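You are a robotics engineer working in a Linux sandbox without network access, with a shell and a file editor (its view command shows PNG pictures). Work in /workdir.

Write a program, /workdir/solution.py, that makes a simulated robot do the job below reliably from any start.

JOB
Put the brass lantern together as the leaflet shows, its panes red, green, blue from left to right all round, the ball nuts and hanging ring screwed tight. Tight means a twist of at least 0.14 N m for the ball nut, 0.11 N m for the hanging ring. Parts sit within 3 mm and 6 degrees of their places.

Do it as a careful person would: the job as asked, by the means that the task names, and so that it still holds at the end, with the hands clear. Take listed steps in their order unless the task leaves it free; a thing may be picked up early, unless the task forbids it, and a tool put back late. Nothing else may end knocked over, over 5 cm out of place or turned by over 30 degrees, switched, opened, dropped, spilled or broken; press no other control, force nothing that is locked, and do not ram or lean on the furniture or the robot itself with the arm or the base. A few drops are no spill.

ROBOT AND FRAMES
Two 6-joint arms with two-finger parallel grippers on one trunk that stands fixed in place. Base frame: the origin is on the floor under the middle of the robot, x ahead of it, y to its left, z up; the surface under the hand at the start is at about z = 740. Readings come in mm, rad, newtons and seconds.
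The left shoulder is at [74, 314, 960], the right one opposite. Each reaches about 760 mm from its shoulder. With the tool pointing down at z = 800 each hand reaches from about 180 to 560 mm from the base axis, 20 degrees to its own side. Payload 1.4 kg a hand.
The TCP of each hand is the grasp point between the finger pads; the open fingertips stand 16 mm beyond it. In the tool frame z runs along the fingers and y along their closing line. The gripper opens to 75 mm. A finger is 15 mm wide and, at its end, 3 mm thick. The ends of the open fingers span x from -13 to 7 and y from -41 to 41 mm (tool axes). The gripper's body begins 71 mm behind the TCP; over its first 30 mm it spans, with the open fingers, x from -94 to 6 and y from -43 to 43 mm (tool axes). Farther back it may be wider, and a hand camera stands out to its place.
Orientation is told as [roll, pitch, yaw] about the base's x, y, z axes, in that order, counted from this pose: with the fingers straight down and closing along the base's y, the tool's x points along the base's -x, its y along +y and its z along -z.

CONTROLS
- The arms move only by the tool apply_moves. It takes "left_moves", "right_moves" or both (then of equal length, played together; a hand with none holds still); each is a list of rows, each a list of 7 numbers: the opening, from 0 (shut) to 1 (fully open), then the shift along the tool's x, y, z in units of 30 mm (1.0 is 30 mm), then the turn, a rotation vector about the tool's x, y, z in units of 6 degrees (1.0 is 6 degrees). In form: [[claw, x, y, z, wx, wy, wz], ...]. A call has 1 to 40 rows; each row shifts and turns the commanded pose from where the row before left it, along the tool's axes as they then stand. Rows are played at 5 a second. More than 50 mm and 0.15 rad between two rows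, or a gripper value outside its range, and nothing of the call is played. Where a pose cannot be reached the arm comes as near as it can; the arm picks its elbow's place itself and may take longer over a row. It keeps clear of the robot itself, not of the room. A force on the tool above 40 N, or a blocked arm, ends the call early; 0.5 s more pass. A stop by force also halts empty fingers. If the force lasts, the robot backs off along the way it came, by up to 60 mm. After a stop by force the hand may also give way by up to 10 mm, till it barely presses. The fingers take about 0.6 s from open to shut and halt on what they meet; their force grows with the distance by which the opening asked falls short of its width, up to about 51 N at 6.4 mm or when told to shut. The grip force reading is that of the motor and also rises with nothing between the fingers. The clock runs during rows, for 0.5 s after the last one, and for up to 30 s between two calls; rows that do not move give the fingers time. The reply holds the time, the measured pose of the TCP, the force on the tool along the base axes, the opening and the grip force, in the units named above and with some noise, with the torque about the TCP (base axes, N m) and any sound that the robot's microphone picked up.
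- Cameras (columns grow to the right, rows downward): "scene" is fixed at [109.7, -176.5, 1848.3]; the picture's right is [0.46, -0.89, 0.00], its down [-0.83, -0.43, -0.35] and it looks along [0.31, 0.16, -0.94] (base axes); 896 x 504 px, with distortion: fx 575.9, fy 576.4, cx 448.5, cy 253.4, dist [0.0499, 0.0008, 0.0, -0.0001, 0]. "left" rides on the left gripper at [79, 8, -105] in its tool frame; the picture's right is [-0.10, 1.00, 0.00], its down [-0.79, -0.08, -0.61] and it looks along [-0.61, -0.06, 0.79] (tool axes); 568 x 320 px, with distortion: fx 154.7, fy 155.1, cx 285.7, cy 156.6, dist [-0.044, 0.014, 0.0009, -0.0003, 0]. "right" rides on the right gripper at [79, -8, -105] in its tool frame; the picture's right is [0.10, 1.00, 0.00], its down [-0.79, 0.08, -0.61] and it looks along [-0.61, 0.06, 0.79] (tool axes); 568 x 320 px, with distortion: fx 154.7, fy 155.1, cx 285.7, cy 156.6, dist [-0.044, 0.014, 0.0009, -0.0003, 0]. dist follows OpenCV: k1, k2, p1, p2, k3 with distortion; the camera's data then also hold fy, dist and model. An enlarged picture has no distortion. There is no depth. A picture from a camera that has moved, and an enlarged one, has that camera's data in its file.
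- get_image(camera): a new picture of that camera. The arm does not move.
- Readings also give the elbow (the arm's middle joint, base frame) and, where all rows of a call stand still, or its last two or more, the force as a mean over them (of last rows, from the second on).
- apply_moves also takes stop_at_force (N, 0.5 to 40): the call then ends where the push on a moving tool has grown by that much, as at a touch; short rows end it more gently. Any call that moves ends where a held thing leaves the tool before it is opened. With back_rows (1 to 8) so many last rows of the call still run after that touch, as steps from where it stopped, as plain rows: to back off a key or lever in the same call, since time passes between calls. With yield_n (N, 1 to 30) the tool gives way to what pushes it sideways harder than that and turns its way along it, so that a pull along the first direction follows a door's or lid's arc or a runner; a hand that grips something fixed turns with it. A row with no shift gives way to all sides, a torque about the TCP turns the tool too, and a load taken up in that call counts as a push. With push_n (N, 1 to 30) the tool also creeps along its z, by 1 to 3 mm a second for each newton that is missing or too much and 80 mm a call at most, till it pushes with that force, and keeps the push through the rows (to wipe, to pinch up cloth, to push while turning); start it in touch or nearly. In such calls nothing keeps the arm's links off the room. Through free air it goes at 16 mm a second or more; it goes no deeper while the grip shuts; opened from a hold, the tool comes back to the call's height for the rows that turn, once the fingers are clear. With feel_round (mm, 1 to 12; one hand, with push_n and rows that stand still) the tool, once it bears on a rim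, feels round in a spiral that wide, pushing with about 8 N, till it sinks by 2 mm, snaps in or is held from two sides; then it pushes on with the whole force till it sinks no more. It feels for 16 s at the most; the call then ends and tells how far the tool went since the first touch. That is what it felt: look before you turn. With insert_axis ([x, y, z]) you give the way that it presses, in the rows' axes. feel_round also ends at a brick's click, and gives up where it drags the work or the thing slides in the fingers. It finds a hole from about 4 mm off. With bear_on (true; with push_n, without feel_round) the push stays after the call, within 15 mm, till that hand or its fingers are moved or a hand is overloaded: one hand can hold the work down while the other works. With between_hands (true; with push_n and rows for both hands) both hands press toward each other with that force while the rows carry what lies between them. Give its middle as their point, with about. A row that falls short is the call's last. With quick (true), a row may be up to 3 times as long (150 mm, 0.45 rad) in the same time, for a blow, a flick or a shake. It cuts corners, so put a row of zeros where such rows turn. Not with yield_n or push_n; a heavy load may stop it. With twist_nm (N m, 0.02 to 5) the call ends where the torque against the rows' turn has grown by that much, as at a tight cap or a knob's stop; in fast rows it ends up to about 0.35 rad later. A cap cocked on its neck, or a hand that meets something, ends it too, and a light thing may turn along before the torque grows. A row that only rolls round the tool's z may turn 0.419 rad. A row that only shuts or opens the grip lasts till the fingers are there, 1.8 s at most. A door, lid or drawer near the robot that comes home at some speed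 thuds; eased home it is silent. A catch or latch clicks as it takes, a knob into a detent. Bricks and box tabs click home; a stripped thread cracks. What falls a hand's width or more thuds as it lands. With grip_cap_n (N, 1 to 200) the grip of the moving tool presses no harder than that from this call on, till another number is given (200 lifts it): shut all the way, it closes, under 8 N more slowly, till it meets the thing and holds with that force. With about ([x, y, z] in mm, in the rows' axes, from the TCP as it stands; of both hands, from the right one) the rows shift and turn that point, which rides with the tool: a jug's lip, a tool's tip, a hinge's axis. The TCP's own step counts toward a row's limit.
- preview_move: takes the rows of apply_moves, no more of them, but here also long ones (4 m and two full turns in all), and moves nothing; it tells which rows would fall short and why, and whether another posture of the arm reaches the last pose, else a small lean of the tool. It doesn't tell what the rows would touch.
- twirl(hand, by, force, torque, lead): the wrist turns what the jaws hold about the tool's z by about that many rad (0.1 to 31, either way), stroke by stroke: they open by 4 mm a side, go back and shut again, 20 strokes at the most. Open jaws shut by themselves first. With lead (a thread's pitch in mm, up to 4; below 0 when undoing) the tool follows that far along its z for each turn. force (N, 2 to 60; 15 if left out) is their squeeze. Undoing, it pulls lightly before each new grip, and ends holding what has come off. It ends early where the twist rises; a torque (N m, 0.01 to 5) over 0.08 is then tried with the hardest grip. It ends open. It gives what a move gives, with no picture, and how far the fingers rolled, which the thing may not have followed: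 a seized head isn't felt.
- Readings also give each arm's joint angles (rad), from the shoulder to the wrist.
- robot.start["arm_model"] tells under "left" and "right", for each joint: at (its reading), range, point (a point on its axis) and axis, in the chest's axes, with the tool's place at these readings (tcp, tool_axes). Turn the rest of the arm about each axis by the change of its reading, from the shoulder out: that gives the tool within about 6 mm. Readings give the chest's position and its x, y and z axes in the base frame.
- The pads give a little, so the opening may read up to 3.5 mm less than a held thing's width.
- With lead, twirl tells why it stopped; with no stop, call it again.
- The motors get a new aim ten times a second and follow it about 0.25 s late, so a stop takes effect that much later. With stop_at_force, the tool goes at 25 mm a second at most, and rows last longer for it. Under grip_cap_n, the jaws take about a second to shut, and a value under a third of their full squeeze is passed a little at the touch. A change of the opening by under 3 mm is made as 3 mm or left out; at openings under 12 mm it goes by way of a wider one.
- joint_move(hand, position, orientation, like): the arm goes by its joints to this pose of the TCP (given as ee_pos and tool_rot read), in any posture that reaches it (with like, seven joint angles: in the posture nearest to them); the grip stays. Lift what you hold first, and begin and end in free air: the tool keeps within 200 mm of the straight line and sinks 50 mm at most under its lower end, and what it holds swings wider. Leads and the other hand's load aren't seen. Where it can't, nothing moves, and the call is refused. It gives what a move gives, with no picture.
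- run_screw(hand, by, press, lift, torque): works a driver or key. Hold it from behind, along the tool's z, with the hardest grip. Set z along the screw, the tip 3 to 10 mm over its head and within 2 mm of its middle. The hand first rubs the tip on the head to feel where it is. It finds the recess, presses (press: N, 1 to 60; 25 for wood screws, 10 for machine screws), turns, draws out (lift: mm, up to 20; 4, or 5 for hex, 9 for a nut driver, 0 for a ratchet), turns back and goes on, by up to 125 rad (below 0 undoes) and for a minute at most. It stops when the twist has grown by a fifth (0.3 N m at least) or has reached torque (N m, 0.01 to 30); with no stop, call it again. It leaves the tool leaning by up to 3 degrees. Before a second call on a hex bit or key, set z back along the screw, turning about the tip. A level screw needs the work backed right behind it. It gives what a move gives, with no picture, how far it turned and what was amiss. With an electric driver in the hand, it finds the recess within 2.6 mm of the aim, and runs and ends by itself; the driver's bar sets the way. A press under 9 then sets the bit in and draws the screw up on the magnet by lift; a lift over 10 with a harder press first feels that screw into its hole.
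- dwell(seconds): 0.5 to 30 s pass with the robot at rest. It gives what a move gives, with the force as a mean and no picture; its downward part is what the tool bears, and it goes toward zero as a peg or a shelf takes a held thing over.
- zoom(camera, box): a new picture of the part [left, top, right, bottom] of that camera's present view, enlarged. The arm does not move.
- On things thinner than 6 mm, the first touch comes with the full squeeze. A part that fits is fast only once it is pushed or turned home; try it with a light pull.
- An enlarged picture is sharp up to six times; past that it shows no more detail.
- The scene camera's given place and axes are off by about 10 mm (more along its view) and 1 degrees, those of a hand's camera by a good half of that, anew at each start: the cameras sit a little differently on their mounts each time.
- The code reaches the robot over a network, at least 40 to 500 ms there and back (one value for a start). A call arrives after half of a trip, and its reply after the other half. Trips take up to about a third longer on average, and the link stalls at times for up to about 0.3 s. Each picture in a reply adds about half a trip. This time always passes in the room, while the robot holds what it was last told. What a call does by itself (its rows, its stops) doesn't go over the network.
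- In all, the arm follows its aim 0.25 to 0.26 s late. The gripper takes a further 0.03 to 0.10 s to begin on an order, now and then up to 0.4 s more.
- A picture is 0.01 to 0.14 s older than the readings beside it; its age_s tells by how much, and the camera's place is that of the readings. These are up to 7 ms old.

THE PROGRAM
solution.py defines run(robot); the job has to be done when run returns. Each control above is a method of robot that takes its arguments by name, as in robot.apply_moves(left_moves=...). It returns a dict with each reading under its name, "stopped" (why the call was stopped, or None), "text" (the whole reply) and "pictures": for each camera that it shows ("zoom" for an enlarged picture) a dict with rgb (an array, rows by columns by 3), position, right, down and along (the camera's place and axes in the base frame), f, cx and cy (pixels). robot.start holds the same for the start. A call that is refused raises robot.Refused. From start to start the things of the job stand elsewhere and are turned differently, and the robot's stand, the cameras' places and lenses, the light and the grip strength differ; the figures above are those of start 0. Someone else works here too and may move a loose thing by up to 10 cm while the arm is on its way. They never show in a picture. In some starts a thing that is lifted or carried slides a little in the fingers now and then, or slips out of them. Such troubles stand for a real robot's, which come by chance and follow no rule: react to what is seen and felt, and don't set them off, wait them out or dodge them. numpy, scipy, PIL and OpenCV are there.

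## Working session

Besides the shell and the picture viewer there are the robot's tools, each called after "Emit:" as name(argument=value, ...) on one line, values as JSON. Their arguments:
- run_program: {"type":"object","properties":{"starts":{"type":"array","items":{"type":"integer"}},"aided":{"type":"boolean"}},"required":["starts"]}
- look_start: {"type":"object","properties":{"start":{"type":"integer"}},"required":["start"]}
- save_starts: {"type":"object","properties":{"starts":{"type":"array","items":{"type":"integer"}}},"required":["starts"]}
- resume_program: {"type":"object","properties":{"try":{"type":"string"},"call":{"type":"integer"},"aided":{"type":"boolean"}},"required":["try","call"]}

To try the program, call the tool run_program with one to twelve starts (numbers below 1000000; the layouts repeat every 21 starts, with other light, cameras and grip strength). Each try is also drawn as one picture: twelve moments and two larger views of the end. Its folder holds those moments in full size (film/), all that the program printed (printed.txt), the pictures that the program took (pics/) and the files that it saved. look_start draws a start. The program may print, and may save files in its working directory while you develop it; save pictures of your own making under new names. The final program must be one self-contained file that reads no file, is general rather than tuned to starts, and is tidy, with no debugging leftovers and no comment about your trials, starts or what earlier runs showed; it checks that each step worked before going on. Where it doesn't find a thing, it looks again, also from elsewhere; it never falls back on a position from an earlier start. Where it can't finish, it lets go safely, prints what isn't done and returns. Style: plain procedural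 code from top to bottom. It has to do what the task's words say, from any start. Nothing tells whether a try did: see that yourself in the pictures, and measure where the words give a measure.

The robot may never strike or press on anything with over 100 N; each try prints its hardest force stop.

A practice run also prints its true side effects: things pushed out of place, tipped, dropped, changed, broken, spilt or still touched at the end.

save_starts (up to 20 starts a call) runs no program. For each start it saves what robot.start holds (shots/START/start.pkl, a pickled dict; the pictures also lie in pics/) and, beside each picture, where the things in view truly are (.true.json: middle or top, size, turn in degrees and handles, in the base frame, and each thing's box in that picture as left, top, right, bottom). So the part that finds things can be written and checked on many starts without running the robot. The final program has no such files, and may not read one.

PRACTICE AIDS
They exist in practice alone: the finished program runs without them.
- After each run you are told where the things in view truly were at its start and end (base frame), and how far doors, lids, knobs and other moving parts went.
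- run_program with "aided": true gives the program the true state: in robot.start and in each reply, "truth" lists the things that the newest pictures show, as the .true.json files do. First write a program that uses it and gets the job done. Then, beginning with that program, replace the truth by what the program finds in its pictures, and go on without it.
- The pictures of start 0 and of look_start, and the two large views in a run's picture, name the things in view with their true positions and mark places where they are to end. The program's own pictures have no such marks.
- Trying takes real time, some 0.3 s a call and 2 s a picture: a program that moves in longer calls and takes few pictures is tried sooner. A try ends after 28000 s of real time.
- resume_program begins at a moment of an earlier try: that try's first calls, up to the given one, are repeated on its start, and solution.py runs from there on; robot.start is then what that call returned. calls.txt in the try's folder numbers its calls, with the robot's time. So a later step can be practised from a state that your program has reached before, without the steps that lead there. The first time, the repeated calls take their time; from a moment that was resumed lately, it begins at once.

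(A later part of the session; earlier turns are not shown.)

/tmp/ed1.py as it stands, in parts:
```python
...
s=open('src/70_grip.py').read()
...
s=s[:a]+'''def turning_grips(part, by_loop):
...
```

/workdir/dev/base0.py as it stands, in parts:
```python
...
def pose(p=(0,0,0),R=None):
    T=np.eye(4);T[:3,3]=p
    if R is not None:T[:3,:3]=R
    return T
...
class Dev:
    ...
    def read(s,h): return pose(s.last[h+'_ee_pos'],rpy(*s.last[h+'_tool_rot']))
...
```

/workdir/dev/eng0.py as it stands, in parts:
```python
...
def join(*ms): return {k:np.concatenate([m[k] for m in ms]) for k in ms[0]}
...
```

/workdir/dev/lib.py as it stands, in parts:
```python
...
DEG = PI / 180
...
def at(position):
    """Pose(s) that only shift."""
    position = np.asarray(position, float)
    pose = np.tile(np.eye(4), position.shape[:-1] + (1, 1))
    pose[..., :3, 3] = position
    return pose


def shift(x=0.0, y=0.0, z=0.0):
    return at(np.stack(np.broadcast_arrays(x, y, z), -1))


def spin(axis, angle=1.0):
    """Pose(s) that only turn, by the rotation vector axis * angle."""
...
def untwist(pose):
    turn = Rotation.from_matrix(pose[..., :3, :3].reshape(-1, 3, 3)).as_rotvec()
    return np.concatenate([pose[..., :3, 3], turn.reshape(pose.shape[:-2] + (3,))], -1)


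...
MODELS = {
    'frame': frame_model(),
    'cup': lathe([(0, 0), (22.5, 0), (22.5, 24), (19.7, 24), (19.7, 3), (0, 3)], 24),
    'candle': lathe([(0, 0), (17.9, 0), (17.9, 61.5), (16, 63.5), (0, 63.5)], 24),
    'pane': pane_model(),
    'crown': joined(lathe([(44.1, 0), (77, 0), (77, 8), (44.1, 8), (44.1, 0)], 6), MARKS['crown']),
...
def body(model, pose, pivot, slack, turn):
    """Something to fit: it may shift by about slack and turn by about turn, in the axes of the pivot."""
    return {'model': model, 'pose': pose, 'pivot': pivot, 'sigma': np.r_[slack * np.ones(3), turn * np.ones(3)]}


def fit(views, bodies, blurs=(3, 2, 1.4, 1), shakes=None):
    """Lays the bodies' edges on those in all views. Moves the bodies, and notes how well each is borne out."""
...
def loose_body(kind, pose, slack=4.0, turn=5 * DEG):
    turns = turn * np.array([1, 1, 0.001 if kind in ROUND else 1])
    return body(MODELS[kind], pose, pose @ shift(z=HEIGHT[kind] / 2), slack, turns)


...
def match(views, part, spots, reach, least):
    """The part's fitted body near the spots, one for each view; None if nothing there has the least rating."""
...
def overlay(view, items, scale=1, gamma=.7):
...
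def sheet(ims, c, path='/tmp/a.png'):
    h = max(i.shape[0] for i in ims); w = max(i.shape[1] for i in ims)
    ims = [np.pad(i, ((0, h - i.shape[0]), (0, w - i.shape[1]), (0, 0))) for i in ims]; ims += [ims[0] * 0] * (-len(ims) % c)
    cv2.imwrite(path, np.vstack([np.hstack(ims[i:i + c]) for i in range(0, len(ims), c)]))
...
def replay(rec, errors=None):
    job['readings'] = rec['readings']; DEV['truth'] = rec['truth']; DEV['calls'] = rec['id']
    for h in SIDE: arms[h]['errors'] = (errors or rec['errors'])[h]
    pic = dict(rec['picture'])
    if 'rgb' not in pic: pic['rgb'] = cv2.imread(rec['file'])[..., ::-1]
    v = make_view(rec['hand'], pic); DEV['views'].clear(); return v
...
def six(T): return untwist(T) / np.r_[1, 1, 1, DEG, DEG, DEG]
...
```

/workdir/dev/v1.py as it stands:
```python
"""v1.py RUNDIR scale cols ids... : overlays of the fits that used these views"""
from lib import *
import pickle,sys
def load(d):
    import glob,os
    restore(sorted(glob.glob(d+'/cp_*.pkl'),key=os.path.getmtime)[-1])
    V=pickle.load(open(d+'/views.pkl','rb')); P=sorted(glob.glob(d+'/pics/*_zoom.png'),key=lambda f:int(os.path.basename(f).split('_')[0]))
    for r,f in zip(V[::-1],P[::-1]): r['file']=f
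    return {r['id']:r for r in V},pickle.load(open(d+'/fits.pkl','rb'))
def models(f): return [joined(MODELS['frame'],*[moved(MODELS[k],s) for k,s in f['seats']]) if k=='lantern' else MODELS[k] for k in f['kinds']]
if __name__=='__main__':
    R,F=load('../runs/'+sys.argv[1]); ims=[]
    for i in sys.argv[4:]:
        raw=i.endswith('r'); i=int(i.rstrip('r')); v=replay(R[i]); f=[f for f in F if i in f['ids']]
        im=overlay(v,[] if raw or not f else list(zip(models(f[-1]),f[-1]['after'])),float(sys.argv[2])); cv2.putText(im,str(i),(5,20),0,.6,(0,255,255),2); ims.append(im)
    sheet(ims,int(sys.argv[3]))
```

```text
start 136: the program ran to its end; ended at 1493 s after 857 calls; force stops 0; side effects: none; picture: runs/030_start136/film.png
truly, at the start (base frame, mm): lantern frame middle [519.0, -67.0, 818.0], turned -21.0 degrees; lantern pane middle [505.0, 260.0, 803.0], turned -90.0 degrees; lantern pane middle [505.0, 175.0, 803.0], turned -90.0 degrees; lantern pane middle [585.0, 260.0, 803.0], turned -90.0 degrees; lantern pane middle [505.0, 90.0, 803.0], turned -90.0 degrees; lantern pane middle [585.0, 175.0, 803.0], turned -90.0 degrees; lantern pane middle [585.0, 90.0, 803.0], turned -90.0 degrees; candle cup middle [492.0, -230.0, 760.0], turned -89.0 degrees; lantern candle middle [604.0, -334.0, 780.0], turned 122.0 degrees; crown plate middle [537.0, -497.0, 760.0], turned -90.0 degrees; lantern dome middle [493.0, -316.0, 795.0], turned -175.0 degrees; ball nut middle [487.0, 342.0, 759.0], turned 17.0 degrees; ball nut middle [500.0, 385.0, 762.0], turned -90.0 degrees; ball nut middle [575.0, 330.0, 762.0], turned -90.0 degrees; hanging ring middle [554.0, 366.0, 756.0], turned 17.0 degrees; lantern parts board middle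 [536.0, -390.0, 748.0], turned -89.0 degrees
truly, at the end (base frame, mm): lantern frame middle [302.0, 102.0, 818.0], turned -19.0 degrees; lantern pane middle [338.0, 61.0, 823.0], turned 41.0 degrees; lantern pane middle [356.0, 113.0, 823.0], turned -78.0 degrees; lantern pane middle [285.0, 50.0, 823.0], turned -19.0 degrees; lantern pane middle [266.0, 144.0, 823.0], turned 41.0 degrees; lantern pane middle [248.0, 91.0, 823.0], turned -79.0 degrees; candle cup middle [302.0, 103.0, 780.0], turned -46.0 degrees; lantern candle middle [302.0, 103.0, 804.0], turned 136.0 degrees; crown plate middle [303.0, 102.0, 884.0], turned -19.0 degrees; lantern dome middle [303.0, 102.0, 928.0], turned -81.0 degrees; ball nut middle [290.0, 165.0, 902.0], turned -74.0 degrees; ball nut middle [254.0, 60.0, 902.0], turned -125.0 degrees; ball nut middle [362.0, 82.0, 902.0], turned 174.0 degrees; hanging ring middle [303.0, 102.0, 993.0], turned -156.0 degrees; lantern parts board middle [536.0, -390.0, 748.0], turned -89.0 degrees; pane rack board middle [544.0, 230.0, 754.0], turned -90.0 degrees
truly, parts that move: water pump slides from 0 (shut) to 24 (open) mm: -0 at the start, -0 to -0 on the way, -0 at the end
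1/50/49 
[855 1485s r2595 c92] SEATED ring
The lantern is put together.
[857 1493s r2604 c93] end
                                                                                                                                                                                                                                                                                                                                                                                                                                                                                                                                                                                                                                                                                                                                                                                                                                                                                                                                                                                                                                                                                                                                                                                                                                                                                                                                                                                                                                                                                                                                                                                                                                                                                                                                                                                                                                                                                                                                                                                                                                                                                                                                                                                                                                                                                                                                                                                              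                                                                                                  .
```

```bash
cd /workdir/runs; echo == 130; sed -n '/checkpoint 1cup/,$p' 030_start130/printed.txt | cut -c1-200 | head -70; echo == 134; sed -n '/checkpoint 3pane/,/checkpoint 9crown/p' 030_start134/printed.txt | cut -c1-190
```

```text
== 130
[105 247s r396 c41] checkpoint 1cup
[110 256s r408 c41] located cup 429.8 -178.6 760.9 t1 off 5 59/57 
[119 274s r432 c41]  grasp r cup gap 29.7 56 nudge -0.1 2.0 -0.4 fit -0.5 -0.1 1.0 -0.2 -0.0 -0.0 p16
[144 304s r496 c43] steer grip change -3.8 -0.9 -7.2 -0.0 0.0 -0.0 
     125 2.0 1.1 129.7 1.0 -3.7 -0.1 | 63/70/52/67 
     128 -1.2 2.3 51.0 0.9 -4.7 0.5 | 64/65/48/58 
     131 0.4 -0.6 11.8 -0.5 -5.4 0.2 | 61/65/35/56 
     134 -7.1 0.1 4.5 0.7 -1.0 0.1 | 60/65/43/55 
     137 5.5 -2.6 14.9 -0.5 -6.6 -0.3 | 60/65/28/55 
     140 1.1 -1.6 11.8 0.2 -2.7 -0.3 | 61/65/40/49 
     143 -3.2 -1.2 9.0 0.8 -1.7 0.0 | 61/65/0/57 
[145 307s r500 c43] lower True 11.0(-0.7 -0.4 F-0) 1.2(-0.9 -0.1 F5)
[156 329s r532 c45] NOT SEATED cup
     148 6.7 1.1 4.3 0.6 -10.2 0.1 | 59/68/39/62 WIDE
     151 6.3 0.7 4.5 0.1 -9.6 0.1 | 59/69/41/57 WIDE
[156 329s r532 c45] failed: set_in right from install
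[161 345s r551 c46]    sight cup 25 False None
[165 355s r564 c47]    sight cup 130 False None
[169 365s r579 c48]    sight cup 25 False None
[173 372s r589 c49]    sight cup 200 False None
[177 382s r602 c50]    sight cup 25 False None
[271 543s r822 c61]    sight cup 25 False ('[ 638.3 -419.3  765.5] tilt 90.2 yaw -47.7', '33/28')
[275 550s r831 c62]    sight cup 25 False ('[ 651.1 -430.3  768.5] tilt 88.3 yaw -47.1', '28/33')
Stopped: the cup could not be measured. Not built in: crown, dome, cup, candle, pane, pane, pane, pane, pane, pane, ring, nut, nut, nut.
[277 558s r840 c62] end
                                                                                                                                                                                                        
== 134
[175 321s r524 c48] checkpoint 3pane
[180 331s r534 c49] located pane 524.8 361.9 801.6 t0 off 0 64/63 
[186 340s r545 c49]  grasp l pane gap 4.2 65 nudge -2.0 0.5 0.5 fit 1.4 0.1 -1.4 0.2 0.1 0.1 p17
[199 356s r576 c50] steer grip change 0.2 -0.1 3.5 0.0 0.1 0.5 
     192 0.2 15.8 125.4 0.2 -0.3 0.3 | 64/69/64/71 
     195 1.4 1.7 115.8 0.0 0.3 -0.2 | 64/67/64/72 
     198 -0.0 -0.2 115.7 -0.1 0.3 -0.1 | 65/67/64/71 
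[203 365s r593 c50] lower True 115.7(-0.0 -0.2 F2) 103.1(0.2 -0.2 F0) 64.0(-0.1 0.1 F2) 26.0(-0.7 -0.0 F1) -0.3(-0.2 0.4 F2)
[207 367s r598 c50] SEATED pane
     206 -0.8 -0.8 0.3 0.3 0.1 -0.1 | 65/67/53/60 
[207 367s r598 c50] checkpoint 4pane
[212 377s r613 c51] located pane 444.3 359.3 801.5 t0 off 3 62/57 
[221 390s r630 c51]  grasp l pane gap 4.2 64 nudge -3.4 0.9 -0.9 fit -1.1 0.4 0.4 0.1 -0.1 0.1 p17
[234 407s r665 c54] steer grip change 1.6 -0.4 4.3 -0.3 0.1 -0.3 
     227 2.3 16.6 125.1 0.1 -0.0 -0.4 | 66/68/63/71 
     230 -1.3 -1.1 116.1 -0.6 0.1 -0.1 | 68/69/60/72 
     233 -0.1 -0.5 116.1 -0.2 -0.1 -0.1 | 67/68/60/72 
[238 415s r681 c54] lower True 116.1(-0.1 -0.5 F-2) 105.9(0.0 -0.3 F1) 65.2(0.3 -0.0 F-0) 25.4(0.9 0.4 F0) 0.6(1.2 0.7 F2)
[242 418s r686 c54] SEATED pane
     241 0.8 0.6 -0.5 0.5 -0.0 -0.6 | 66/66/59/63 
[242 418s r686 c54] checkpoint 5pane
[247 429s r700 c55] located pane 445.7 275.8 800.7 t0 off 1 62/62 
[255 440s r715 c55]  grasp l pane gap 4.2 63 nudge -3.1 -0.6 1.1 fit -0.4 0.5 -0.4 0.1 0.0 -0.3 p17
[268 456s r748 c56] steer grip change 0.6 -0.6 1.7 -0.1 0.3 -1.0 
     261 0.8 15.9 126.2 0.4 0.4 -1.0 | 65/69/59/70 
     264 -0.3 1.0 116.8 -0.0 0.2 -0.2 | 67/69/60/71 
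     267 -0.3 1.0 115.0 -0.0 0.0 -0.3 | 67/69/61/71 
[282 485s r816 c56] lower True 115.0(-0.3 1.0 F1) 110.1(-5.0 0.3 F17) 108.7(-3.2 -0.3 F16) 109.2(-0.0 1.6 F16) 108.9(0.8 -0.4 F11) 108.7(0.0 0.5 F17) 108.1(-1.9 0.4 F15) 81.3(-53.5 -1.2 F18)
   ~ heard: thud
[286 487s r823 c57] SEATED pane
     285 -4.0 1.6 1.4 1.9 0.8 -2.3 | 65/69/41/39 
[286 487s r823 c57] checkpoint 6pane
[291 496s r842 c57] located pane 526.5 190.2 801.1 t0 off 2 57/63 
[300 509s r859 c57]  grasp l pane gap 4.2 67 nudge -2.0 -0.1 0.6 fit -1.4 0.4 -0.4 0.3 -0.0 -0.1 p17
[310 526s r893 c58] steer grip change 0.1 0.7 -0.3 0.2 0.1 0.7 
     306 2.0 15.7 122.5 0.3 -0.0 1.4 | 63/66/62/72 
     309 0.1 -0.1 116.1 -0.3 -0.0 0.5 | 63/66/63/72 
[314 534s r907 c59] lower True 116.1(0.1 -0.1 F3) 104.4(1.0 0.5 F1) 65.3(0.8 0.4 F1) 24.3(-0.3 -0.2 F1) 0.1(1.5 0.2 F4)
[318 536s r913 c59] SEATED pane
     317 -0.3 -0.0 0.1 -0.3 0.3 -0.5 | 64/63/53/63 
[318 536s r913 c59] checkpoint 7pane
[323 547s r924 c60] located pane 445.7 191.1 801.1 t0 off 2 61/63 
[332 559s r940 c60]  grasp l pane gap 4.2 65 nudge -2.0 -0.2 0.3 fit -0.7 0.2 -0.4 0.0 -0.3 0.6 p6
[345 575s r974 c61] steer grip change -1.3 0.4 -0.1 0.2 -0.1 0.3 
     338 0.4 -13.7 121.9 -0.2 -0.1 -0.0 | 65/69/63/69 
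     341 0.9 -0.3 115.4 0.1 0.0 0.2 | 65/69/62/70 
     344 -0.0 -0.1 116.1 0.1 0.1 0.1 | 65/68/63/70 
[349 583s r991 c61] lower True 116.1(-0.0 -0.1 F-2) 104.6(0.1 -0.1 F1) 65.6(1.0 -0.4 F0) 25.8(-0.1 0.5 F1) 1.5(1.0 0.0 F1)
[353 585s r997 c61] SEATED pane
     352 -0.9 0.6 -0.5 0.2 0.1 -0.7 | 63/69/58/62 
[353 585s r997 c62] checkpoint 8pane
[358 597s r1012 c62] located pane 526.0 276.9 800.4 t0 off 0 63/61 
[364 607s r1022 c62]  grasp l pane gap 4.2 67 nudge -2.1 -0.7 1.2 fit -1.5 0.1 1.0 0.2 -0.1 -0.6 p17
[374 620s r1047 c63] steer grip change 0.8 0.1 0.1 0.0 0.1 -0.4 
     370 2.6 -14.9 122.6 -0.1 0.0 -0.2 | 62/68/59/71 
     373 -0.3 0.5 117.1 -0.0 0.1 -0.4 | 61/67/63/72 
[378 628s r1061 c64] lower True 117.1(-0.3 0.5 F-3) 104.0(0.2 1.0 F1) 63.9(0.6 1.0 F-1) 24.3(1.1 1.1 F0) 0.1(1.2 0.7 F6)
[382 631s r1067 c64] SEATED pane
     381 0.2 0.3 -0.5 0.2 -0.6 -0.6 | 62/69/63/68 
[382 631s r1067 c64] checkpoint 9crown
```

```bash
cd /workdir/dev; cat odd.sh; bash odd.sh 030 | grep -v "start130\|start134" | cut -c1-190 | head -70
```

```text
#!/bin/bash
# odd.sh RUN : the unusual lines of each try
for d in /workdir/runs/$1_start*; do echo "== $(basename $d)"; grep -n -i -E "fail|NOT SEATED|SEARCHED|   !|   ~|False|Stopped|error|Traceback" $d/printed.txt | grep -v "torque grew" | sed 's/; the commanded pose.*//; s/ r[0-9]* c[0-9]*\]/]/' | cut -c1-${2:-150}; done
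== 030_start124
== 030_start125
== 030_start126
182:   ! apply_moves stopped in row 6 (left hand): the held thing left the tool
183:[846 1444s] failed: glide left from lift
184:   ! apply_moves stopped in row 4 (left hand): the force on the tool changed by as much as was asked
185:[847 1446s] failed: glide left from lift
186:[849 1449s] failed: lift left from pick_for
== 030_start127
19:[148 348s] enter False 10.2(-0.2 -0.8 F-0) 3.2(-1.9 -1.3 F7) 4.0(0.3 0.1 F9) 3.7(-1.4 0.2 F8) 4.0(1.1 -1.3 F9) 4.1(0.1 0.2 F7) 3.9(-0.9 -1.1 F8) 4.
31:[176 387s]    sight candle 25 False None
33:[184 401s] located candle 487.0 -161.1 780.1 t0 off 61 56/62 SEARCHED
189:   ! apply_moves stopped in row 5 (left hand): the held thing left the tool
190:[834 1685s] failed: glide left from lift
191:[836 1688s] failed: lift left from stand_up
== 030_start128
11:[113 259s]  GRASP FAILED r cup gap 11.5 7 nudge -5.7 8.0 -8.2 fit 0.0 -0.6 -0.5 0.1 0.0 0.0 p15
== 030_start129
21:[156 329s] NOT SEATED cup
24:[156 329s] failed: set_in right from install
25:[161 345s]    sight cup 25 False None
26:[165 355s]    sight cup 130 False None
27:[169 365s]    sight cup 25 False None
28:[173 372s]    sight cup 200 False None
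29:[177 382s]    sight cup 25 False None
30:[271 543s]    sight cup 25 False ('[ 638.3 -419.3  765.5] tilt 90.2 yaw -47.7', '33/28')
31:[275 550s]    sight cup 25 False ('[ 651.1 -430.3  768.5] tilt 88.3 yaw -47.1', '28/33')
32:Stopped: the cup could not be measured. Not built in: crown, dome, cup, candle, pane, pane, pane, pane, pane, pane, ring, nut, nut, nut.
== 030_start131
23:[167 316s] steer grip change -0.1 -0.8 -1.2 -1.6 -0.0 -0.0 FAILED
28:[168 321s] failed: set_in right from install
144:[629 1050s]    sight nut 25 False None
146:[637 1061s] located nut 472.8 355.0 763.3 t2 off 56 63/57 SEARCHED
== 030_start132
== 030_start133
152:[709 1227s]    sight dome 25 False None
154:[717 1241s] located dome 524.3 -136.5 795.2 t1 off 47 61/59 SEARCHED
59:   ~ heard: thud
== 030_start136
```

```bash
cd /workdir/dev; grep -E "^\[282 " ../runs/030_start134/printed.txt; rm -f /tmp/a.png /tmp/b.png; python3 v1.py 030_start134 1 3 267 268 268r 285 286 286r; mv /tmp/a.png /tmp/b.png; python3 v1.py 030_start130 1 4 131 132 148 149 148r 149r 151 152; python3 - <<'E'
import cv2,numpy as np
a=cv2.imread('/tmp/a.png');b=cv2.imread('/tmp/b.png')
b=np.pad(b,((0,0),(0,a.shape[1]-b.shape[1]),(0,0)))
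cv2.imwrite('/tmp/a.png',cv2.resize(np.vstack([b,a]),None,fx=.85,fy=.85,interpolation=cv2.INTER_AREA))
E
```

```text
[282 485s r816 c56] lower True 115.0(-0.3 1.0 F1) 110.1(-5.0 0.3 F17) 108.7(-3.2 -0.3 F16) 109.2(-0.0 1.6 F16) 108.9(0.8 -0.4 F11) 108.7(0.0 0.5 F17) 108.1(-1.9 0.4 F15) 81.3(-53.5 -1.2 F18) 86.6(-46.2 -1.3 F4) 58.7(-67.3 -1.3 F22) 65.7(-69.9 -1.9 F3) 32.8(-73.5 -2.6 F21) 36.4(-75.7 -2.7 F9) 8.7(-68.8 -10.2 F6) 1.5(-74.7 -10.3 F9)
```

View /tmp/a.png

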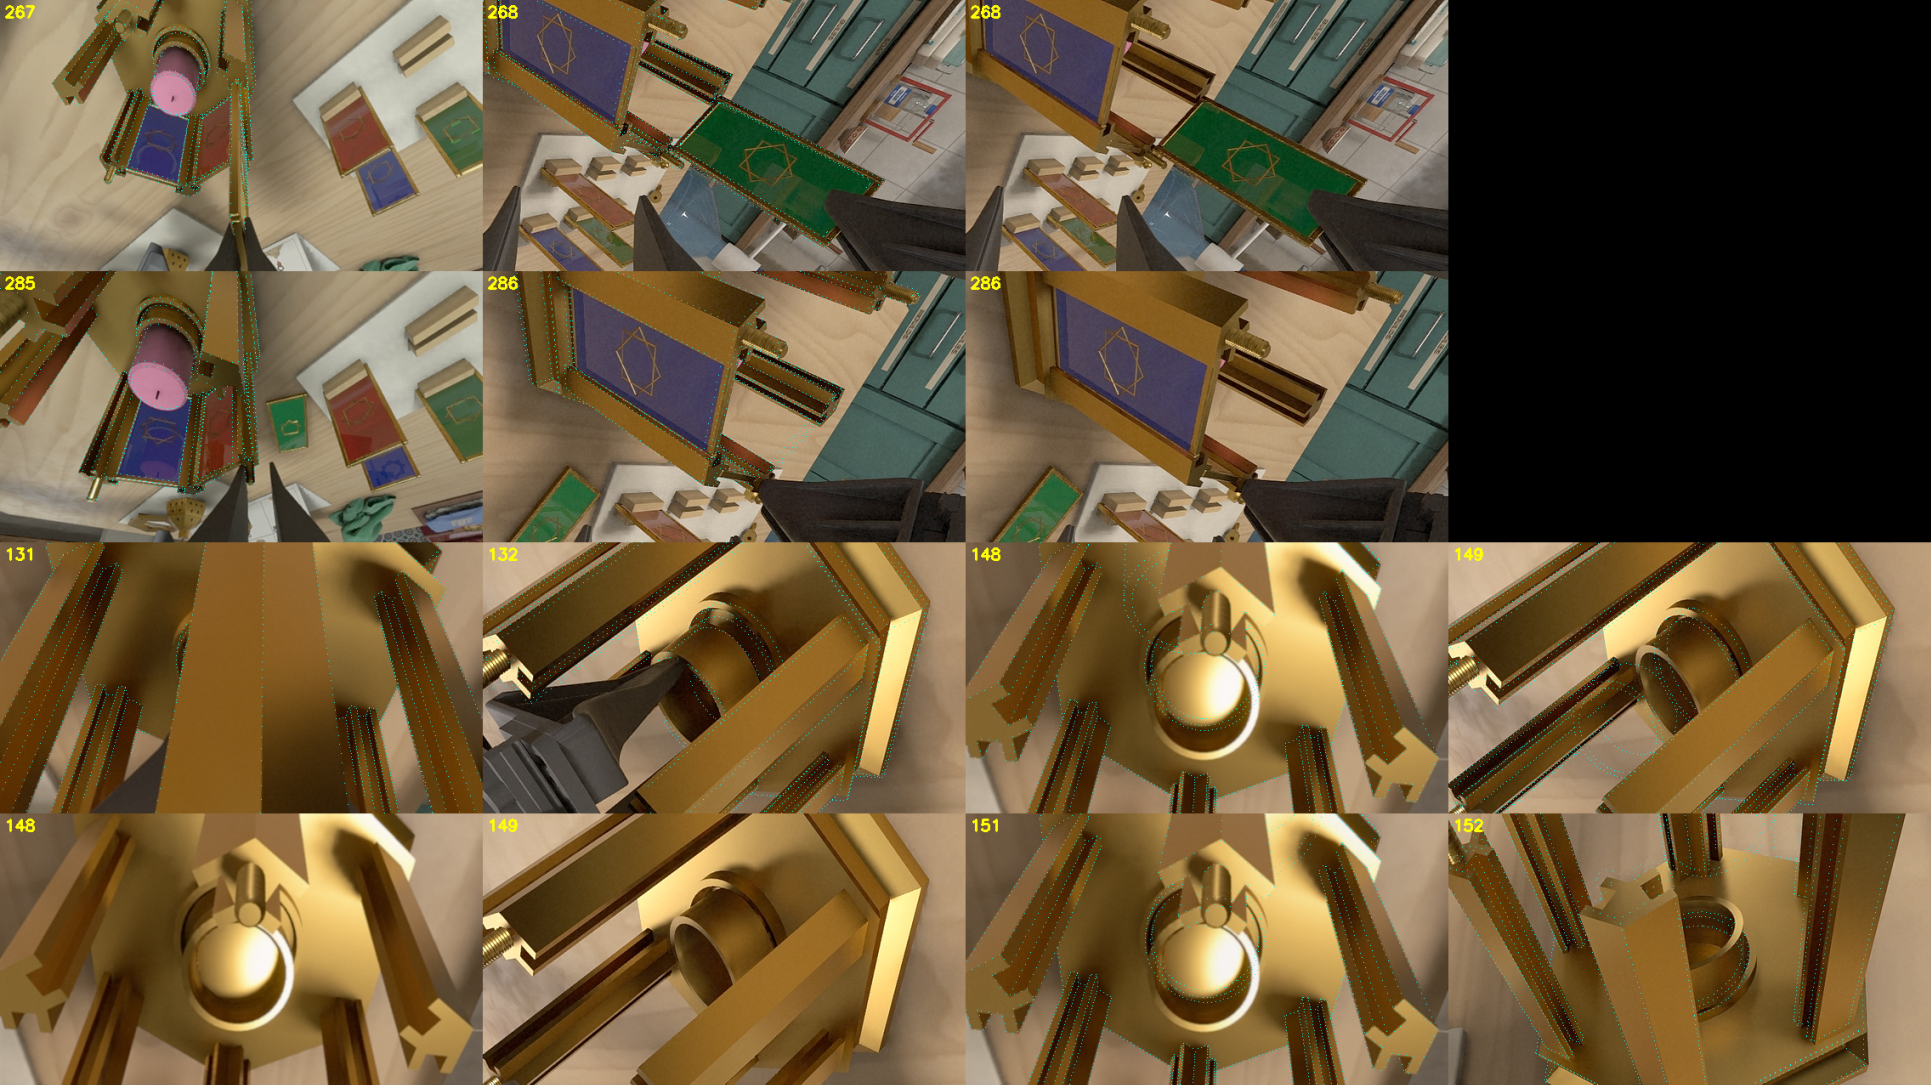

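```bash
cd /workdir/dev; cat > t54.py <<'E'
import re,glob,collections,numpy as np
dab=collections.defaultdict(list); chk=collections.defaultdict(list); multi=[]
for d in sorted(glob.glob('../runs/0[123][01579]_start*')):
    if d[8:11] not in ('019','021','027','030'): continue
    L=open(d+'/printed.txt').read().split('\n'); kind=None
    for i,l in enumerate(L):
        m=re.search(r'checkpoint \d+(\w+)',l)
        if m: kind=m[1]
        m=re.search(r'(lower|enter) (True|False) (.*)',l)
        if m:
            H=[(float(a),float(f)) for a,f in re.findall(r'(-?[\d.]+)\([^F]*F(-?\d+)\)',m[3])]
            n={'pane':5,'cup':3,'candle':3,'crown':3,'dome':3,'nut':2,'ring':2}[kind]
            dab[kind].append(H[1])
            if len(H)>n or m[2]=='False': multi.append((kind,d[8:],m[1],m[2],' '.join('%.1f/%d'%h for h in H)))
        if 'SEATED' in l and kind not in('nut','ring'):
            j=i+1
            while re.match(r' +\d+ ',L[j]):
                v=L[j].split(); chk[kind].append((*map(float,v[1:7]),*map(int,v[8].split('/')))); j+=1
np.set_printoptions(precision=1,suppress=True,linewidth=200)
for k in dab: print(k,len(dab[k]),'first dab h',np.percentile([h for h,f in dab[k]],[0,10,50,90,97,100]),'F',np.percentile([f for h,f in dab[k]],[0,10,50,90,97,100]))
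for m in sorted(multi): print(*m)
for k in chk:
    c=np.array(chk[k]); print(k,len(c),'abs err p50/p95/max',*[np.percentile(abs(c[:,i]),[50,95,100]) for i in range(5)],'\n    top view',np.sort(c[:,8])[:8],'side view',np.sort(c[:,9])[:8])
E
python3 t54.py | cut -c1-200
```

```text
cup 49 first dab h [-0.6 -0.1  0.6  3.   9.  10.2] F [-2.  1.  4.  7.  8. 12.]
candle 45 first dab h [11.7 12.4 13.6 15.5 15.9 26.4] F [-2.  0.  0.  2.  2.  3.]
pane 281 first dab h [102.3 103.6 104.4 110.1 115.7 117.6] F [-4.  0.  1.  2. 17. 22.]
crown 42 first dab h [ 6.8  8.5  9.9 11.4 12.3 15.4] F [-1. -1. -0.  1.  1. 12.]
nut 126 first dab h [3.7 4.5 5.1 5.4 6.  7.5] F [ 6.  9. 11. 15. 16. 18.]
dome 41 first dab h [0.6 0.8 1.1 1.6 1.9 2.4] F [-3.   0.   2.   4.   4.8  5. ]
ring 42 first dab h [2.8 3.1 3.5 3.9 4.1 6.7] F [ 3.   7.   8.5 10.  11.  16. ]
candle 030_start131 lower True 27.1/0 26.4/1 13.3/1 1.4/5
crown 030_start131 lower True 21.9/-2 15.4/12 10.1/1 -0.3/3
cup 019_start60 enter False 11.6/1 4.2/12 4.3/10 3.8/10 4.0/8 3.9/9 3.9/7 3.8/9
cup 019_start73 lower True 9.6/-1 3.0/6 2.6/6 1.9/4
cup 030_start127 enter False 10.2/0 3.2/7 4.0/9 3.7/8 4.0/9 4.1/7 3.9/8 4.5/7
nut 030_start136 lower True 12.2/-1 7.5/13 4.8/11
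pane 019_start20 lower True 116.2/0 110.6/12 104.3/2 64.8/1 25.4/1 -0.1/3
pane 019_start46 enter False 116.0/-2 117.6/-1 110.5/20 110.1/20 109.6/19 109.7/19 110.2/17 109.8/18 110.0/17
pane 019_start46 enter False 116.7/0 111.4/22 111.3/22 110.9/23 110.5/19 110.7/20 110.6/20 110.2/20
pane 019_start46 lower True 116.7/-4 116.2/2 103.9/2 64.6/1 25.1/2 0.4/3
pane 019_start50 enter False 115.0/-2 117.2/-2 110.7/18 110.6/18 110.6/22 110.7/18 110.7/20 111.0/18 110.4/20
pane 019_start50 enter False 116.5/-3 110.5/18 110.3/17 110.4/18 110.5/16 110.3/16 110.5/18 110.7/18
pane 019_start50 enter False 116.5/-3 116.0/-1 115.3/-2 110.1/15 110.0/16 110.3/15 110.2/15 110.5/13 110.6/14 110.4/14
pane 019_start50 enter False 116.6/-2 116.8/-2 110.4/19 110.4/20 110.6/17 110.4/20 110.1/20 110.4/19 110.3/20
pane 019_start50 enter False 117.3/-2 115.8/-1 110.6/17 110.6/16 110.9/17 110.8/15 110.5/15 110.7/16 110.4/14
pane 019_start50 lower True 116.8/-2 115.6/-2 105.2/1 64.4/1 25.2/1 0.9/1
pane 019_start50 lower True 122.5/0 115.9/0 103.5/1 64.6/2 25.0/1 0.6/4
pane 019_start51 enter False 114.1/-1 116.9/-2 110.6/18 110.3/20 110.5/20 110.3/22 110.3/19 110.4/19 110.3/20
pane 019_start51 enter False 116.7/2 110.2/20 110.1/21 110.1/21 110.1/21 110.3/18 110.2/20 110.2/20
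pane 019_start51 enter False 116.9/-3 115.3/2 110.0/21 109.9/22 110.4/20 110.2/19 109.9/21 109.7/20 109.8/21
pane 019_start51 lower True 117.4/-2 115.6/-2 103.9/0 64.6/1 24.9/2 0.5/3
pane 019_start53 lower True 116.5/-4 104.4/1 67.4/10 67.7/-1 29.6/3 5.1/3 -1.2/3
pane 019_start55 lower True 115.6/2 110.8/5 105.2/1 66.6/0 25.8/2 1.2/2
pane 019_start57 lower True 115.4/1 102.3/0 65.6/1 67.9/-2 27.7/2 2.8/4
pane 019_start60 lower True 116.9/0 111.0/16 104.1/2 65.0/2 25.0/2 0.7/5
pane 019_start73 lower True 114.8/0 102.3/1 65.8/5 66.4/-3 29.8/4 30.6/-2 8.0/4 0.8/10
pane 019_start73 lower True 115.8/-1 111.1/18 104.8/2 64.8/1 25.8/2 1.1/5
pane 019_start73 lower True 116.8/2 110.6/22 111.0/22 103.9/1 64.5/1 25.7/1 0.8/6
pane 021_start100 lower True 115.1/1 109.8/21 104.7/1 65.5/0 25.3/2 0.3/5
pane 021_start102 enter False 115.4/-1 111.3/17 111.3/18 110.9/17 111.0/17 111.0/17 111.5/18 111.0/16
pane 021_start102 lower True 115.5/-2 115.4/0 105.6/1 65.4/1 25.7/1 0.8/3
pane 021_start110 lower True 116.4/-2 110.4/16 104.9/0 66.0/0 24.5/1 0.9/0
pane 021_start111 lower True 116.1/0 110.7/17 103.0/0 63.6/2 24.1/1 -0.1/9
pane 027_start115 lower True 116.0/-2 110.7/21 103.9/0 64.5/2 23.2/1 0.3/1
pane 027_start119 enter False 115.2/1 110.1/18 110.5/18 110.0/17 109.6/17 109.7/18 109.7/17 109.7/18
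pane 027_start119 lower True 115.5/-4 115.6/1 104.6/2 64.5/1 24.5/1 0.1/2
pane 027_start120 enter False 116.2/-4 110.5/13 109.5/13 109.3/12 109.2/12 109.7/11 108.8/11 109.2/11
pane 027_start120 lower True 117.8/-4 116.4/1 104.3/1 64.3/3 23.8/1 0.5/6
pane 030_start134 lower True 115.0/1 110.1/17 108.7/16 109.2/16 108.9/11 108.7/17 108.1/15 81.3/18 86.6/4 58.7/22 65.7/3 32.8/21 36.4/9 8.7/6 1.5/9
cup 48 abs err p50/p95/max [0.9 4.6 6.7] [0.5 1.2 7.1] [0.6 3.6 7. ] [0.3 1.2 1.6] [ 1.   2.2 10.2] 
    top view [23. 32. 34. 35. 35. 36. 36. 36.] side view [16. 38. 38. 47. 48. 49. 49. 49.]
candle 45 abs err p50/p95/max [0.3 1.1 1.7] [0.6 1.  1.4] [1.7 1.8 1.9] [0.3 0.5 1.1] [0.2 0.4 0.5] 
    top view [39. 48. 49. 49. 50. 51. 51. 51.] side view [50. 51. 52. 53. 54. 54. 54. 54.]
pane 268 abs err p50/p95/max [ 0.6  2.2 12.4] [0.4 1.3 6.5] [0.3 0.8 2.2] [0.3 0.9 3.3] [0.2 0.8 4.7] 
    top view [36. 38. 39. 39. 40. 41. 41. 41.] side view [27. 39. 43. 45. 47. 49. 49. 50.]
crown 42 abs err p50/p95/max [0.3 0.6 0.7] [0.3 0.6 1. ] [0.2 0.7 0.9] [0.1 0.2 0.3] [0.1 0.3 0.4] 
    top view [64. 65. 65. 65. 65. 65. 66. 67.] side view [64. 65. 65. 65. 65. 65. 66. 66.]
dome 41 abs err p50/p95/max [0.5 1.2 1.5] [0.4 1.2 1.5] [1.1 1.4 1.5] [0.1 0.5 0.6] [0.1 0.3 0.4] 
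    top view [50. 51. 52. 54. 54. 54. 54. 55.] side view [53. 53. 54. 55. 55. 56. 56. 57.]
```

```bash
cd /workdir/runs; python3 - <<'E'
import re,glob
for d in sorted(glob.glob('0[123][01579]_start*')):
    if d[:3] not in ('019','021','027','030'): continue
    L=open(d+'/printed.txt').read().split('\n'); kind=None; last=None
    for i,l in enumerate(L):
        m=re.search(r'checkpoint (\d+)(\w+)',l)
        if m: n,kind=m[1],m[2]; bad=False
        if re.match(r' +\d+ ',l): last=l.strip()
        m=re.search(r'(lower|enter) (True|False) (.*)',l)
        if m and kind=='pane':
            H=re.findall(r'(-?[\d.]+)\((\S+) (\S+) F(-?\d+)\)',m[3])
            blocked=[h for h in H if 107<float(h[0])<112 ]
            if blocked or bad:
                bad=True
                print(d[4:],n,m[2][0],'|',last,'|',' '.join('%s(%s %s)'%h[:3] for h in H if 100<float(h[0])<113)[:100])
E
```

```text
start20 3 T | 204 -1.1 -0.9 116.2 -0.3 0.4 0.2 | 65/65/64/68 | 110.6(-1.1 -1.7) 104.3(-0.6 -0.5)
start46 5 F | 268 -0.5 0.6 116.7 -0.3 0.1 -0.4 | 63/67/58/72 | 111.4(-1.5 1.1) 111.3(-0.3 1.1) 110.9(-1.4 1.6) 110.5(-0.6 0.5) 110.7(0.9 1.6) 110.6(-1.2 1.4) 110.2
start46 5 F | 288 -0.2 0.3 117.6 0.7 0.2 2.1 | 62/67/58/71 | 110.5(-5.6 -0.1) 110.1(0.2 0.4) 109.6(-1.5 0.5) 109.7(-0.4 -0.7) 110.2(1.2 0.9) 109.8(-0.2 0.2) 110.
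start46 5 T | 305 0.4 -0.8 116.2 -0.2 -0.2 -0.0 | 61/67/60/72 | 103.9(0.8 -1.1)
start50 5 F | 255 -0.8 0.4 116.5 0.4 -0.4 0.7 | 67/67/47/72 | 110.5(0.7 1.1) 110.3(1.1 1.0) 110.4(0.2 1.1) 110.5(0.4 0.6) 110.3(1.4 1.7) 110.5(-1.4 0.7) 110.7(0.8
start50 5 F | 266 -0.6 0.1 116.8 0.4 0.0 -0.7 | 67/66/50/72 | 110.4(0.1 -0.3) 110.4(0.7 0.5) 110.6(-0.4 0.4) 110.4(0.5 -0.5) 110.1(0.7 1.1) 110.4(-1.0 0.5) 110.3(
start50 5 F | 277 -0.7 0.4 117.2 0.3 0.0 -0.0 | 68/66/45/72 | 110.7(0.1 0.1) 110.6(0.7 0.1) 110.6(-0.5 1.1) 110.7(-2.6 -0.1) 110.7(2.2 1.4) 111.0(-2.2 0.7) 110.4(
start50 5 F | 291 0.4 -0.5 115.8 -0.3 -0.1 -1.0 | 67/67/55/72 | 110.6(-0.5 -0.9) 110.6(-1.7 -0.5) 110.9(-1.8 0.5) 110.8(-1.5 -1.2) 110.5(-1.4 0.0) 110.7(-1.6 -0.4) 
start50 5 F | 320 0.3 -1.0 115.3 -0.1 -0.3 0.5 | 67/66/44/73 | 110.1(-0.5 -1.3) 110.0(-1.7 -1.3) 110.3(-2.0 -0.4) 110.2(-2.1 -1.2) 110.5(-1.5 -0.3) 110.6(-2.2 -0.0
start50 5 T | 337 0.2 -0.2 115.6 0.3 -0.2 1.5 | 68/67/51/73 | 105.2(0.3 -0.7)
start51 7 F | 358 1.0 -0.7 116.7 -0.2 -0.5 -0.1 | 68/65/67/63 | 110.2(0.7 -1.2) 110.1(0.1 -0.8) 110.1(1.5 -1.4) 110.1(0.6 -0.7) 110.3(1.6 -2.1) 110.2(2.1 -0.1) 110.
start51 7 F | 375 0.7 -0.2 115.3 0.2 -0.1 0.1 | 68/64/61/65 | 110.0(0.9 0.2) 109.9(-0.0 -0.5) 110.4(0.7 -1.0) 110.2(0.1 -0.2) 109.9(0.4 -2.1) 109.7(0.2 -0.2) 109.
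start51 7 F | 386 0.3 -0.5 116.9 0.3 -0.7 0.2 | 68/65/61/64 | 110.6(0.2 -1.2) 110.3(0.2 -0.9) 110.5(1.0 -1.1) 110.3(-0.1 -0.6) 110.3(0.8 -1.7) 110.4(0.8 0.5) 110.
start51 7 T | 403 1.0 -0.7 115.6 -0.1 -0.6 -0.2 | 68/64/61/65 | 103.9(-0.2 -0.5)
start55 5 T | 289 0.1 -0.2 115.6 0.2 0.0 0.1 | 66/67/61/69 | 110.8(0.7 0.5) 105.2(0.4 -0.2)
start60 4 T | 266 -0.9 -0.4 116.9 -0.4 -0.1 -0.1 | 69/65/63/70 | 111.0(-0.7 0.4) 104.1(-0.6 0.6)
start73 5 T | 293 -0.6 -0.1 115.8 -0.0 0.0 0.1 | 68/64/63/65 | 111.1(0.2 0.8) 104.8(-0.8 1.1)
start73 7 T | 368 0.0 0.7 116.8 0.5 -0.1 0.1 | 70/61/61/60 | 110.6(0.7 -1.9) 111.0(1.1 -1.8) 103.9(0.4 0.8)
start100 6 T | 307 0.3 0.2 115.1 0.4 -0.1 0.2 | 65/63/51/70 | 109.8(-0.7 -0.3) 104.7(-0.6 -0.4)
start102 4 F | 242 0.3 -0.2 115.4 -0.0 -0.2 -0.2 | 69/62/63/67 | 111.3(-0.3 1.4) 111.3(0.7 0.4) 110.9(0.0 0.9) 111.0(0.5 -0.6) 111.0(-0.8 0.5) 111.5(-1.4 -0.2) 111.0
start102 4 T | 256 0.9 0.6 115.4 0.3 -0.3 0.2 | 69/62/63/65 | 105.6(-0.5 0.3)
start110 3 T | 189 -0.6 -0.4 116.4 -0.0 -0.1 -0.1 | 63/69/61/74 | 110.4(-1.5 -1.9) 104.9(-0.4 0.0)
start111 4 T | 262 0.9 -0.0 116.1 0.1 -0.1 0.3 | 67/66/64/70 | 110.7(0.7 -1.6) 103.0(-0.1 0.7)
start115 3 T | 206 0.2 -0.7 116.0 -0.2 -0.1 -0.3 | 67/62/64/70 | 110.7(-0.7 -1.2) 103.9(0.1 0.5)
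start119 6 F | 309 0.4 0.0 115.2 0.1 -0.1 0.1 | 59/63/63/67 | 110.1(-2.6 -0.1) 110.5(-4.1 -1.4) 110.0(-0.3 0.4) 109.6(-1.6 -0.0) 109.7(-0.4 -3.2) 109.7(0.7 -3.8) 
start119 6 T | 329 0.8 1.0 115.6 0.3 -0.4 0.1 | 59/63/64/67 | 104.6(0.6 -0.3)
start120 8 F | 366 -0.3 1.0 116.2 0.0 0.2 -0.5 | 64/66/63/67 | 110.5(-6.2 1.3) 109.5(-0.6 -0.0) 109.3(0.9 0.6) 109.2(-0.4 0.1) 109.7(-2.0 3.0) 108.8(0.5 -0.3) 109.
start120 8 T | 383 0.4 0.0 116.4 0.2 -0.2 -0.1 | 64/65/63/67 | 104.3(0.5 -0.7)
start134 5 T | 267 -0.3 1.0 115.0 -0.0 0.0 -0.3 | 67/69/61/71 | 110.1(-5.0 0.3) 108.7(-3.2 -0.3) 109.2(-0.0 1.6) 108.9(0.8 -0.4) 108.7(0.0 0.5) 108.1(-1.9 0.4)
```

```bash
cd /workdir/runs; python3 - <<'E'
import re,glob
for d in sorted(glob.glob('0[123][01579]_start*')):
    if d[:3] not in ('019','021','027','030'): continue
    L=open(d+'/printed.txt').read().split('\n'); kind=None
    for i,l in enumerate(L):
        m=re.search(r'checkpoint (\d+)(\w+)',l)
        if m: n,kind=m[1],m[2]
        if 'enter False' in l:
            print(d[4:],n,kind,'|',re.sub(r'^\[.*?\] ','',L[i+1])[:70],'|',L[i+2].strip()[:60])
E
```

```text
start46 5 pane | steer grip change 5.3 -0.0 -0.0 0.0 -2.9 0.6  | 279 5.7 0.4 116.3 -0.3 -2.8 0.0 | 63/67/59/72
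start46 5 pane | steer grip change 10.0 0.1 0.8 0.1 -5.6 -0.3  | 299 10.5 0.8 117.5 0.9 -5.1 1.3 | 63/67/60/72
start50 5 pane | steer grip change -0.2 0.4 0.1 -0.1 0.1 -1.3  | 266 -0.6 0.1 116.8 0.4 0.0 -0.7 | 67/66/50/72
start50 5 pane | steer grip change -0.0 -0.4 -0.0 -0.1 0.0 0.6  | 277 -0.7 0.4 117.2 0.3 0.0 -0.0 | 68/66/45/72
start50 5 pane | steer grip change 2.0 -0.2 -0.1 -0.2 -1.1 -0.6  | 288 2.8 0.8 116.4 0.2 -1.3 0.3 | 67/67/43/72
start50 5 pane | failed: set_in left from install | [321 567s r774 c60] steer grip change 0.1 -1.4 -0.4 0.3 0.0 
start50 5 pane | steer grip change -0.4 2.0 0.2 0.0 0.3 -4.4  | 331 -0.4 2.5 117.7 -0.3 -0.0 -7.9 | 67/66/65/69
start51 7 pane | steer grip change -0.5 0.1 -0.0 0.1 0.2 0.1  | 369 1.2 -0.2 117.1 -0.2 -0.6 -0.1 | 68/64/62/65
start51 7 pane | steer grip change -0.1 -0.1 0.3 -0.1 -0.6 -0.0  | 386 0.3 -0.5 116.9 0.3 -0.7 0.2 | 68/65/61/64
start51 7 pane | steer grip change 5.2 0.6 -1.1 0.3 -1.8 -0.1  | 397 3.8 -0.5 116.3 0.4 -1.5 0.1 | 68/64/60/66
start60 1 cup | steer grip change -1.7 0.6 -5.1 -0.0 0.0 0.0  | 142 -0.3 0.5 46.9 -0.8 -5.0 0.0 | 63/67/41/54
start102 4 pane | steer grip change 2.0 -0.0 0.2 -0.1 -1.2 -0.1  | 253 2.3 1.0 116.6 -0.1 -1.4 0.1 | 70/63/62/67
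start119 6 pane | steer grip change 6.7 -0.1 1.0 0.0 -3.8 -0.0  | 320 6.2 -4.6 116.9 -0.6 -3.3 -0.2 | 60/63/64/63
start120 8 pane | steer grip change 12.1 0.1 1.6 0.2 -6.5 -0.4  | 377 12.2 1.0 117.6 -0.2 -6.4 -0.4 | 64/65/62/66
start127 1 cup | steer grip change 8.5 2.4 1.9 0.0 0.0 0.0  | 150 7.7 2.2 50.9 0.9 -6.8 0.1 | 62/61/54/58
```

```bash
cd /workdir/dev; nproc; cat > t55.py <<'E'
from v1 import *
import glob, multiprocessing as mp
def tight(views, model, base_pose, kind, pose):
    base = body(model, base_pose, at(pose[:3, 3]), 1.0, 0.3 * DEG)
    found = loose_body(kind, pose, 0.7, 0.4 * DEG)
    fit(views, [base, found], (3, 2, 1.4, 1), [0.01, 1.5])
    return found, untwist(inv(base['pose'] @ inv(base_pose) @ pose) @ found['pose'])
def one(d):
    out = []
    try: R, F = load(d)
    except Exception as e: return out
    for f in F:
        if f['by'] == 'measure' and f['kinds'][1] in ('cup', 'pane', 'candle') and abs(f['before'][1]['sigma'][3] - DEG) < 1e-6:
            if not all('file' in R[i] for i in f['ids']): continue
            kind = f['kinds'][1]; views = [replay(R[i]) for i in f['ids']]; model = models(f)[0]
            seat = inv(f['before'][0]['pose']) @ f['before'][1]['pose']
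            a, e = tight(views, model, f['after'][0], kind, f['after'][0] @ seat)
            wrong = [tight(views, model, f['after'][0], kind, f['after'][0] @ seat @ w)[0]['score'] for w in (shift(z=6), shift(3, 0, 3) @ spin(Y, -8 * DEG))]
            out.append((kind, d[8:], f['ids'][0], f['scores'][1], a['score'], *a['scores'], norm(e[:3]), *wrong))
    return out
if __name__ == '__main__':
    ds = [d for r in ('021', '027', '030') for d in sorted(glob.glob('../runs/%s_start*' % r))]
    with mp.Pool(4) as P: rows = sum(P.map(one, ds), [])
    for k in ('cup', 'pane', 'candle'):
        rs = sorted([r for r in rows if r[0] == k], key=lambda r: r[4]); print(k, len(rs), 'median', np.median([r[3:] for r in rs], 0), 'wrong max', np.sort([r[-2:] for r in rs], 0)[-3:].ravel())
        for r in rs[:9 if k != 'candle' else 3]: print('  ', r[1], r[2], np.array(r[3:]))
E
OMP_NUM_THREADS=1 timeout 560 python3 t55.py
```

```text
2
cup 36 median [0.48 0.47 0.39 0.54 0.98 0.4  0.41] wrong max [0.45 0.45 0.46 0.46 0.51 0.46]
   021_start107 155 [0.22 0.17 0.22 0.11 1.35 0.16 0.16]
   030_start130 148 [0.4  0.34 0.3  0.38 1.83 0.36 0.45]
   030_start130 151 [0.41 0.35 0.32 0.37 1.7  0.35 0.44]
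   030_start128 144 [0.46 0.4  0.43 0.27 1.3  0.39 0.36]
   021_start100 138 [0.4  0.4  0.39 0.37 1.1  0.38 0.36]
   021_start108 158 [0.42 0.41 0.36 0.47 0.34 0.44 0.39]
   030_start125 150 [0.43 0.43 0.36 0.5  0.71 0.43 0.39]
   027_start119 156 [0.44 0.43 0.36 0.47 0.97 0.34 0.36]
   021_start101 139 [0.45 0.43 0.36 0.51 1.24 0.44 0.38]
pane 196 median [0.66 0.66 0.59 0.61 0.51 0.56 0.46] wrong max [0.65 0.57 0.68 0.59 0.69 0.6 ]
   030_start134 285 [0.44 0.31 0.39 0.06 0.79 0.38 0.38]
   021_start101 345 [0.51 0.54 0.63 0.38 0.28 0.52 0.42]
   027_start119 285 [0.59 0.58 0.5  0.51 0.29 0.45 0.37]
   021_start108 329 [0.51 0.58 0.56 0.49 0.62 0.48 0.38]
   021_start111 344 [0.62 0.59 0.56 0.53 0.4  0.6  0.47]
   021_start103 366 [0.59 0.6  0.54 0.54 0.33 0.52 0.39]
   021_start108 294 [0.6  0.6  0.61 0.43 0.72 0.55 0.33]
   027_start120 310 [0.64 0.6  0.52 0.56 0.34 0.58 0.39]
   030_start127 253 [0.62 0.6  0.5  0.58 0.32 0.51 0.4 ]
candle 33 median [0.58 0.58 0.55 0.57 1.76 0.56 0.36] wrong max [0.61 0.41 0.64 0.42 0.65 0.43]
   021_start103 220 [0.48 0.47 0.39 0.53 2.18 0.4  0.33]
   030_start125 189 [0.54 0.54 0.53 0.49 1.85 0.45 0.34]
   030_start129 179 [0.55 0.55 0.49 0.56 1.67 0.45 0.35]
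```

```bash
cd /workdir/dev; rm -f /tmp/a.png; cat > t56.py <<'E'
from v1 import *
ims=[]
for d,i in (('030_start130',148),('030_start129',None)):
    R,F=load('../runs/'+d)
    f=[f for f in F if f['by']=='measure' and f['kinds'][1]=='cup' and abs(f['before'][1]['sigma'][3]-DEG)<1e-6][0]
    seat=inv(f['before'][0]['pose'])@f['before'][1]['pose']; print(six(inv(f['before'][0]['pose'])@f['after'][0]), f['each'])
    for k in f['ids']:
        v=replay(R[k]); ims.append(overlay(v,[(models(f)[0],f['after'][0]),(MODELS['cup'],f['after'][0]@seat)],1.7))
sheet(ims,2)
E
python3 t56.py
```

```text
[ 1.11 -0.78  1.21  0.24 -0.04 -0.1 ] [[np.float64(0.5946667760599333), np.float64(0.6851107564879065)], [np.float64(0.4116465665547808), np.float64(0.35451688229336614)]]
[ 0.33  0.05  1.72  0.2  -0.07  0.  ] [[np.float64(0.5916576764892961), np.float64(0.6274893940656323)], [np.float64(0.37195424567076546), np.float64(0.6530581731942476)]]
```

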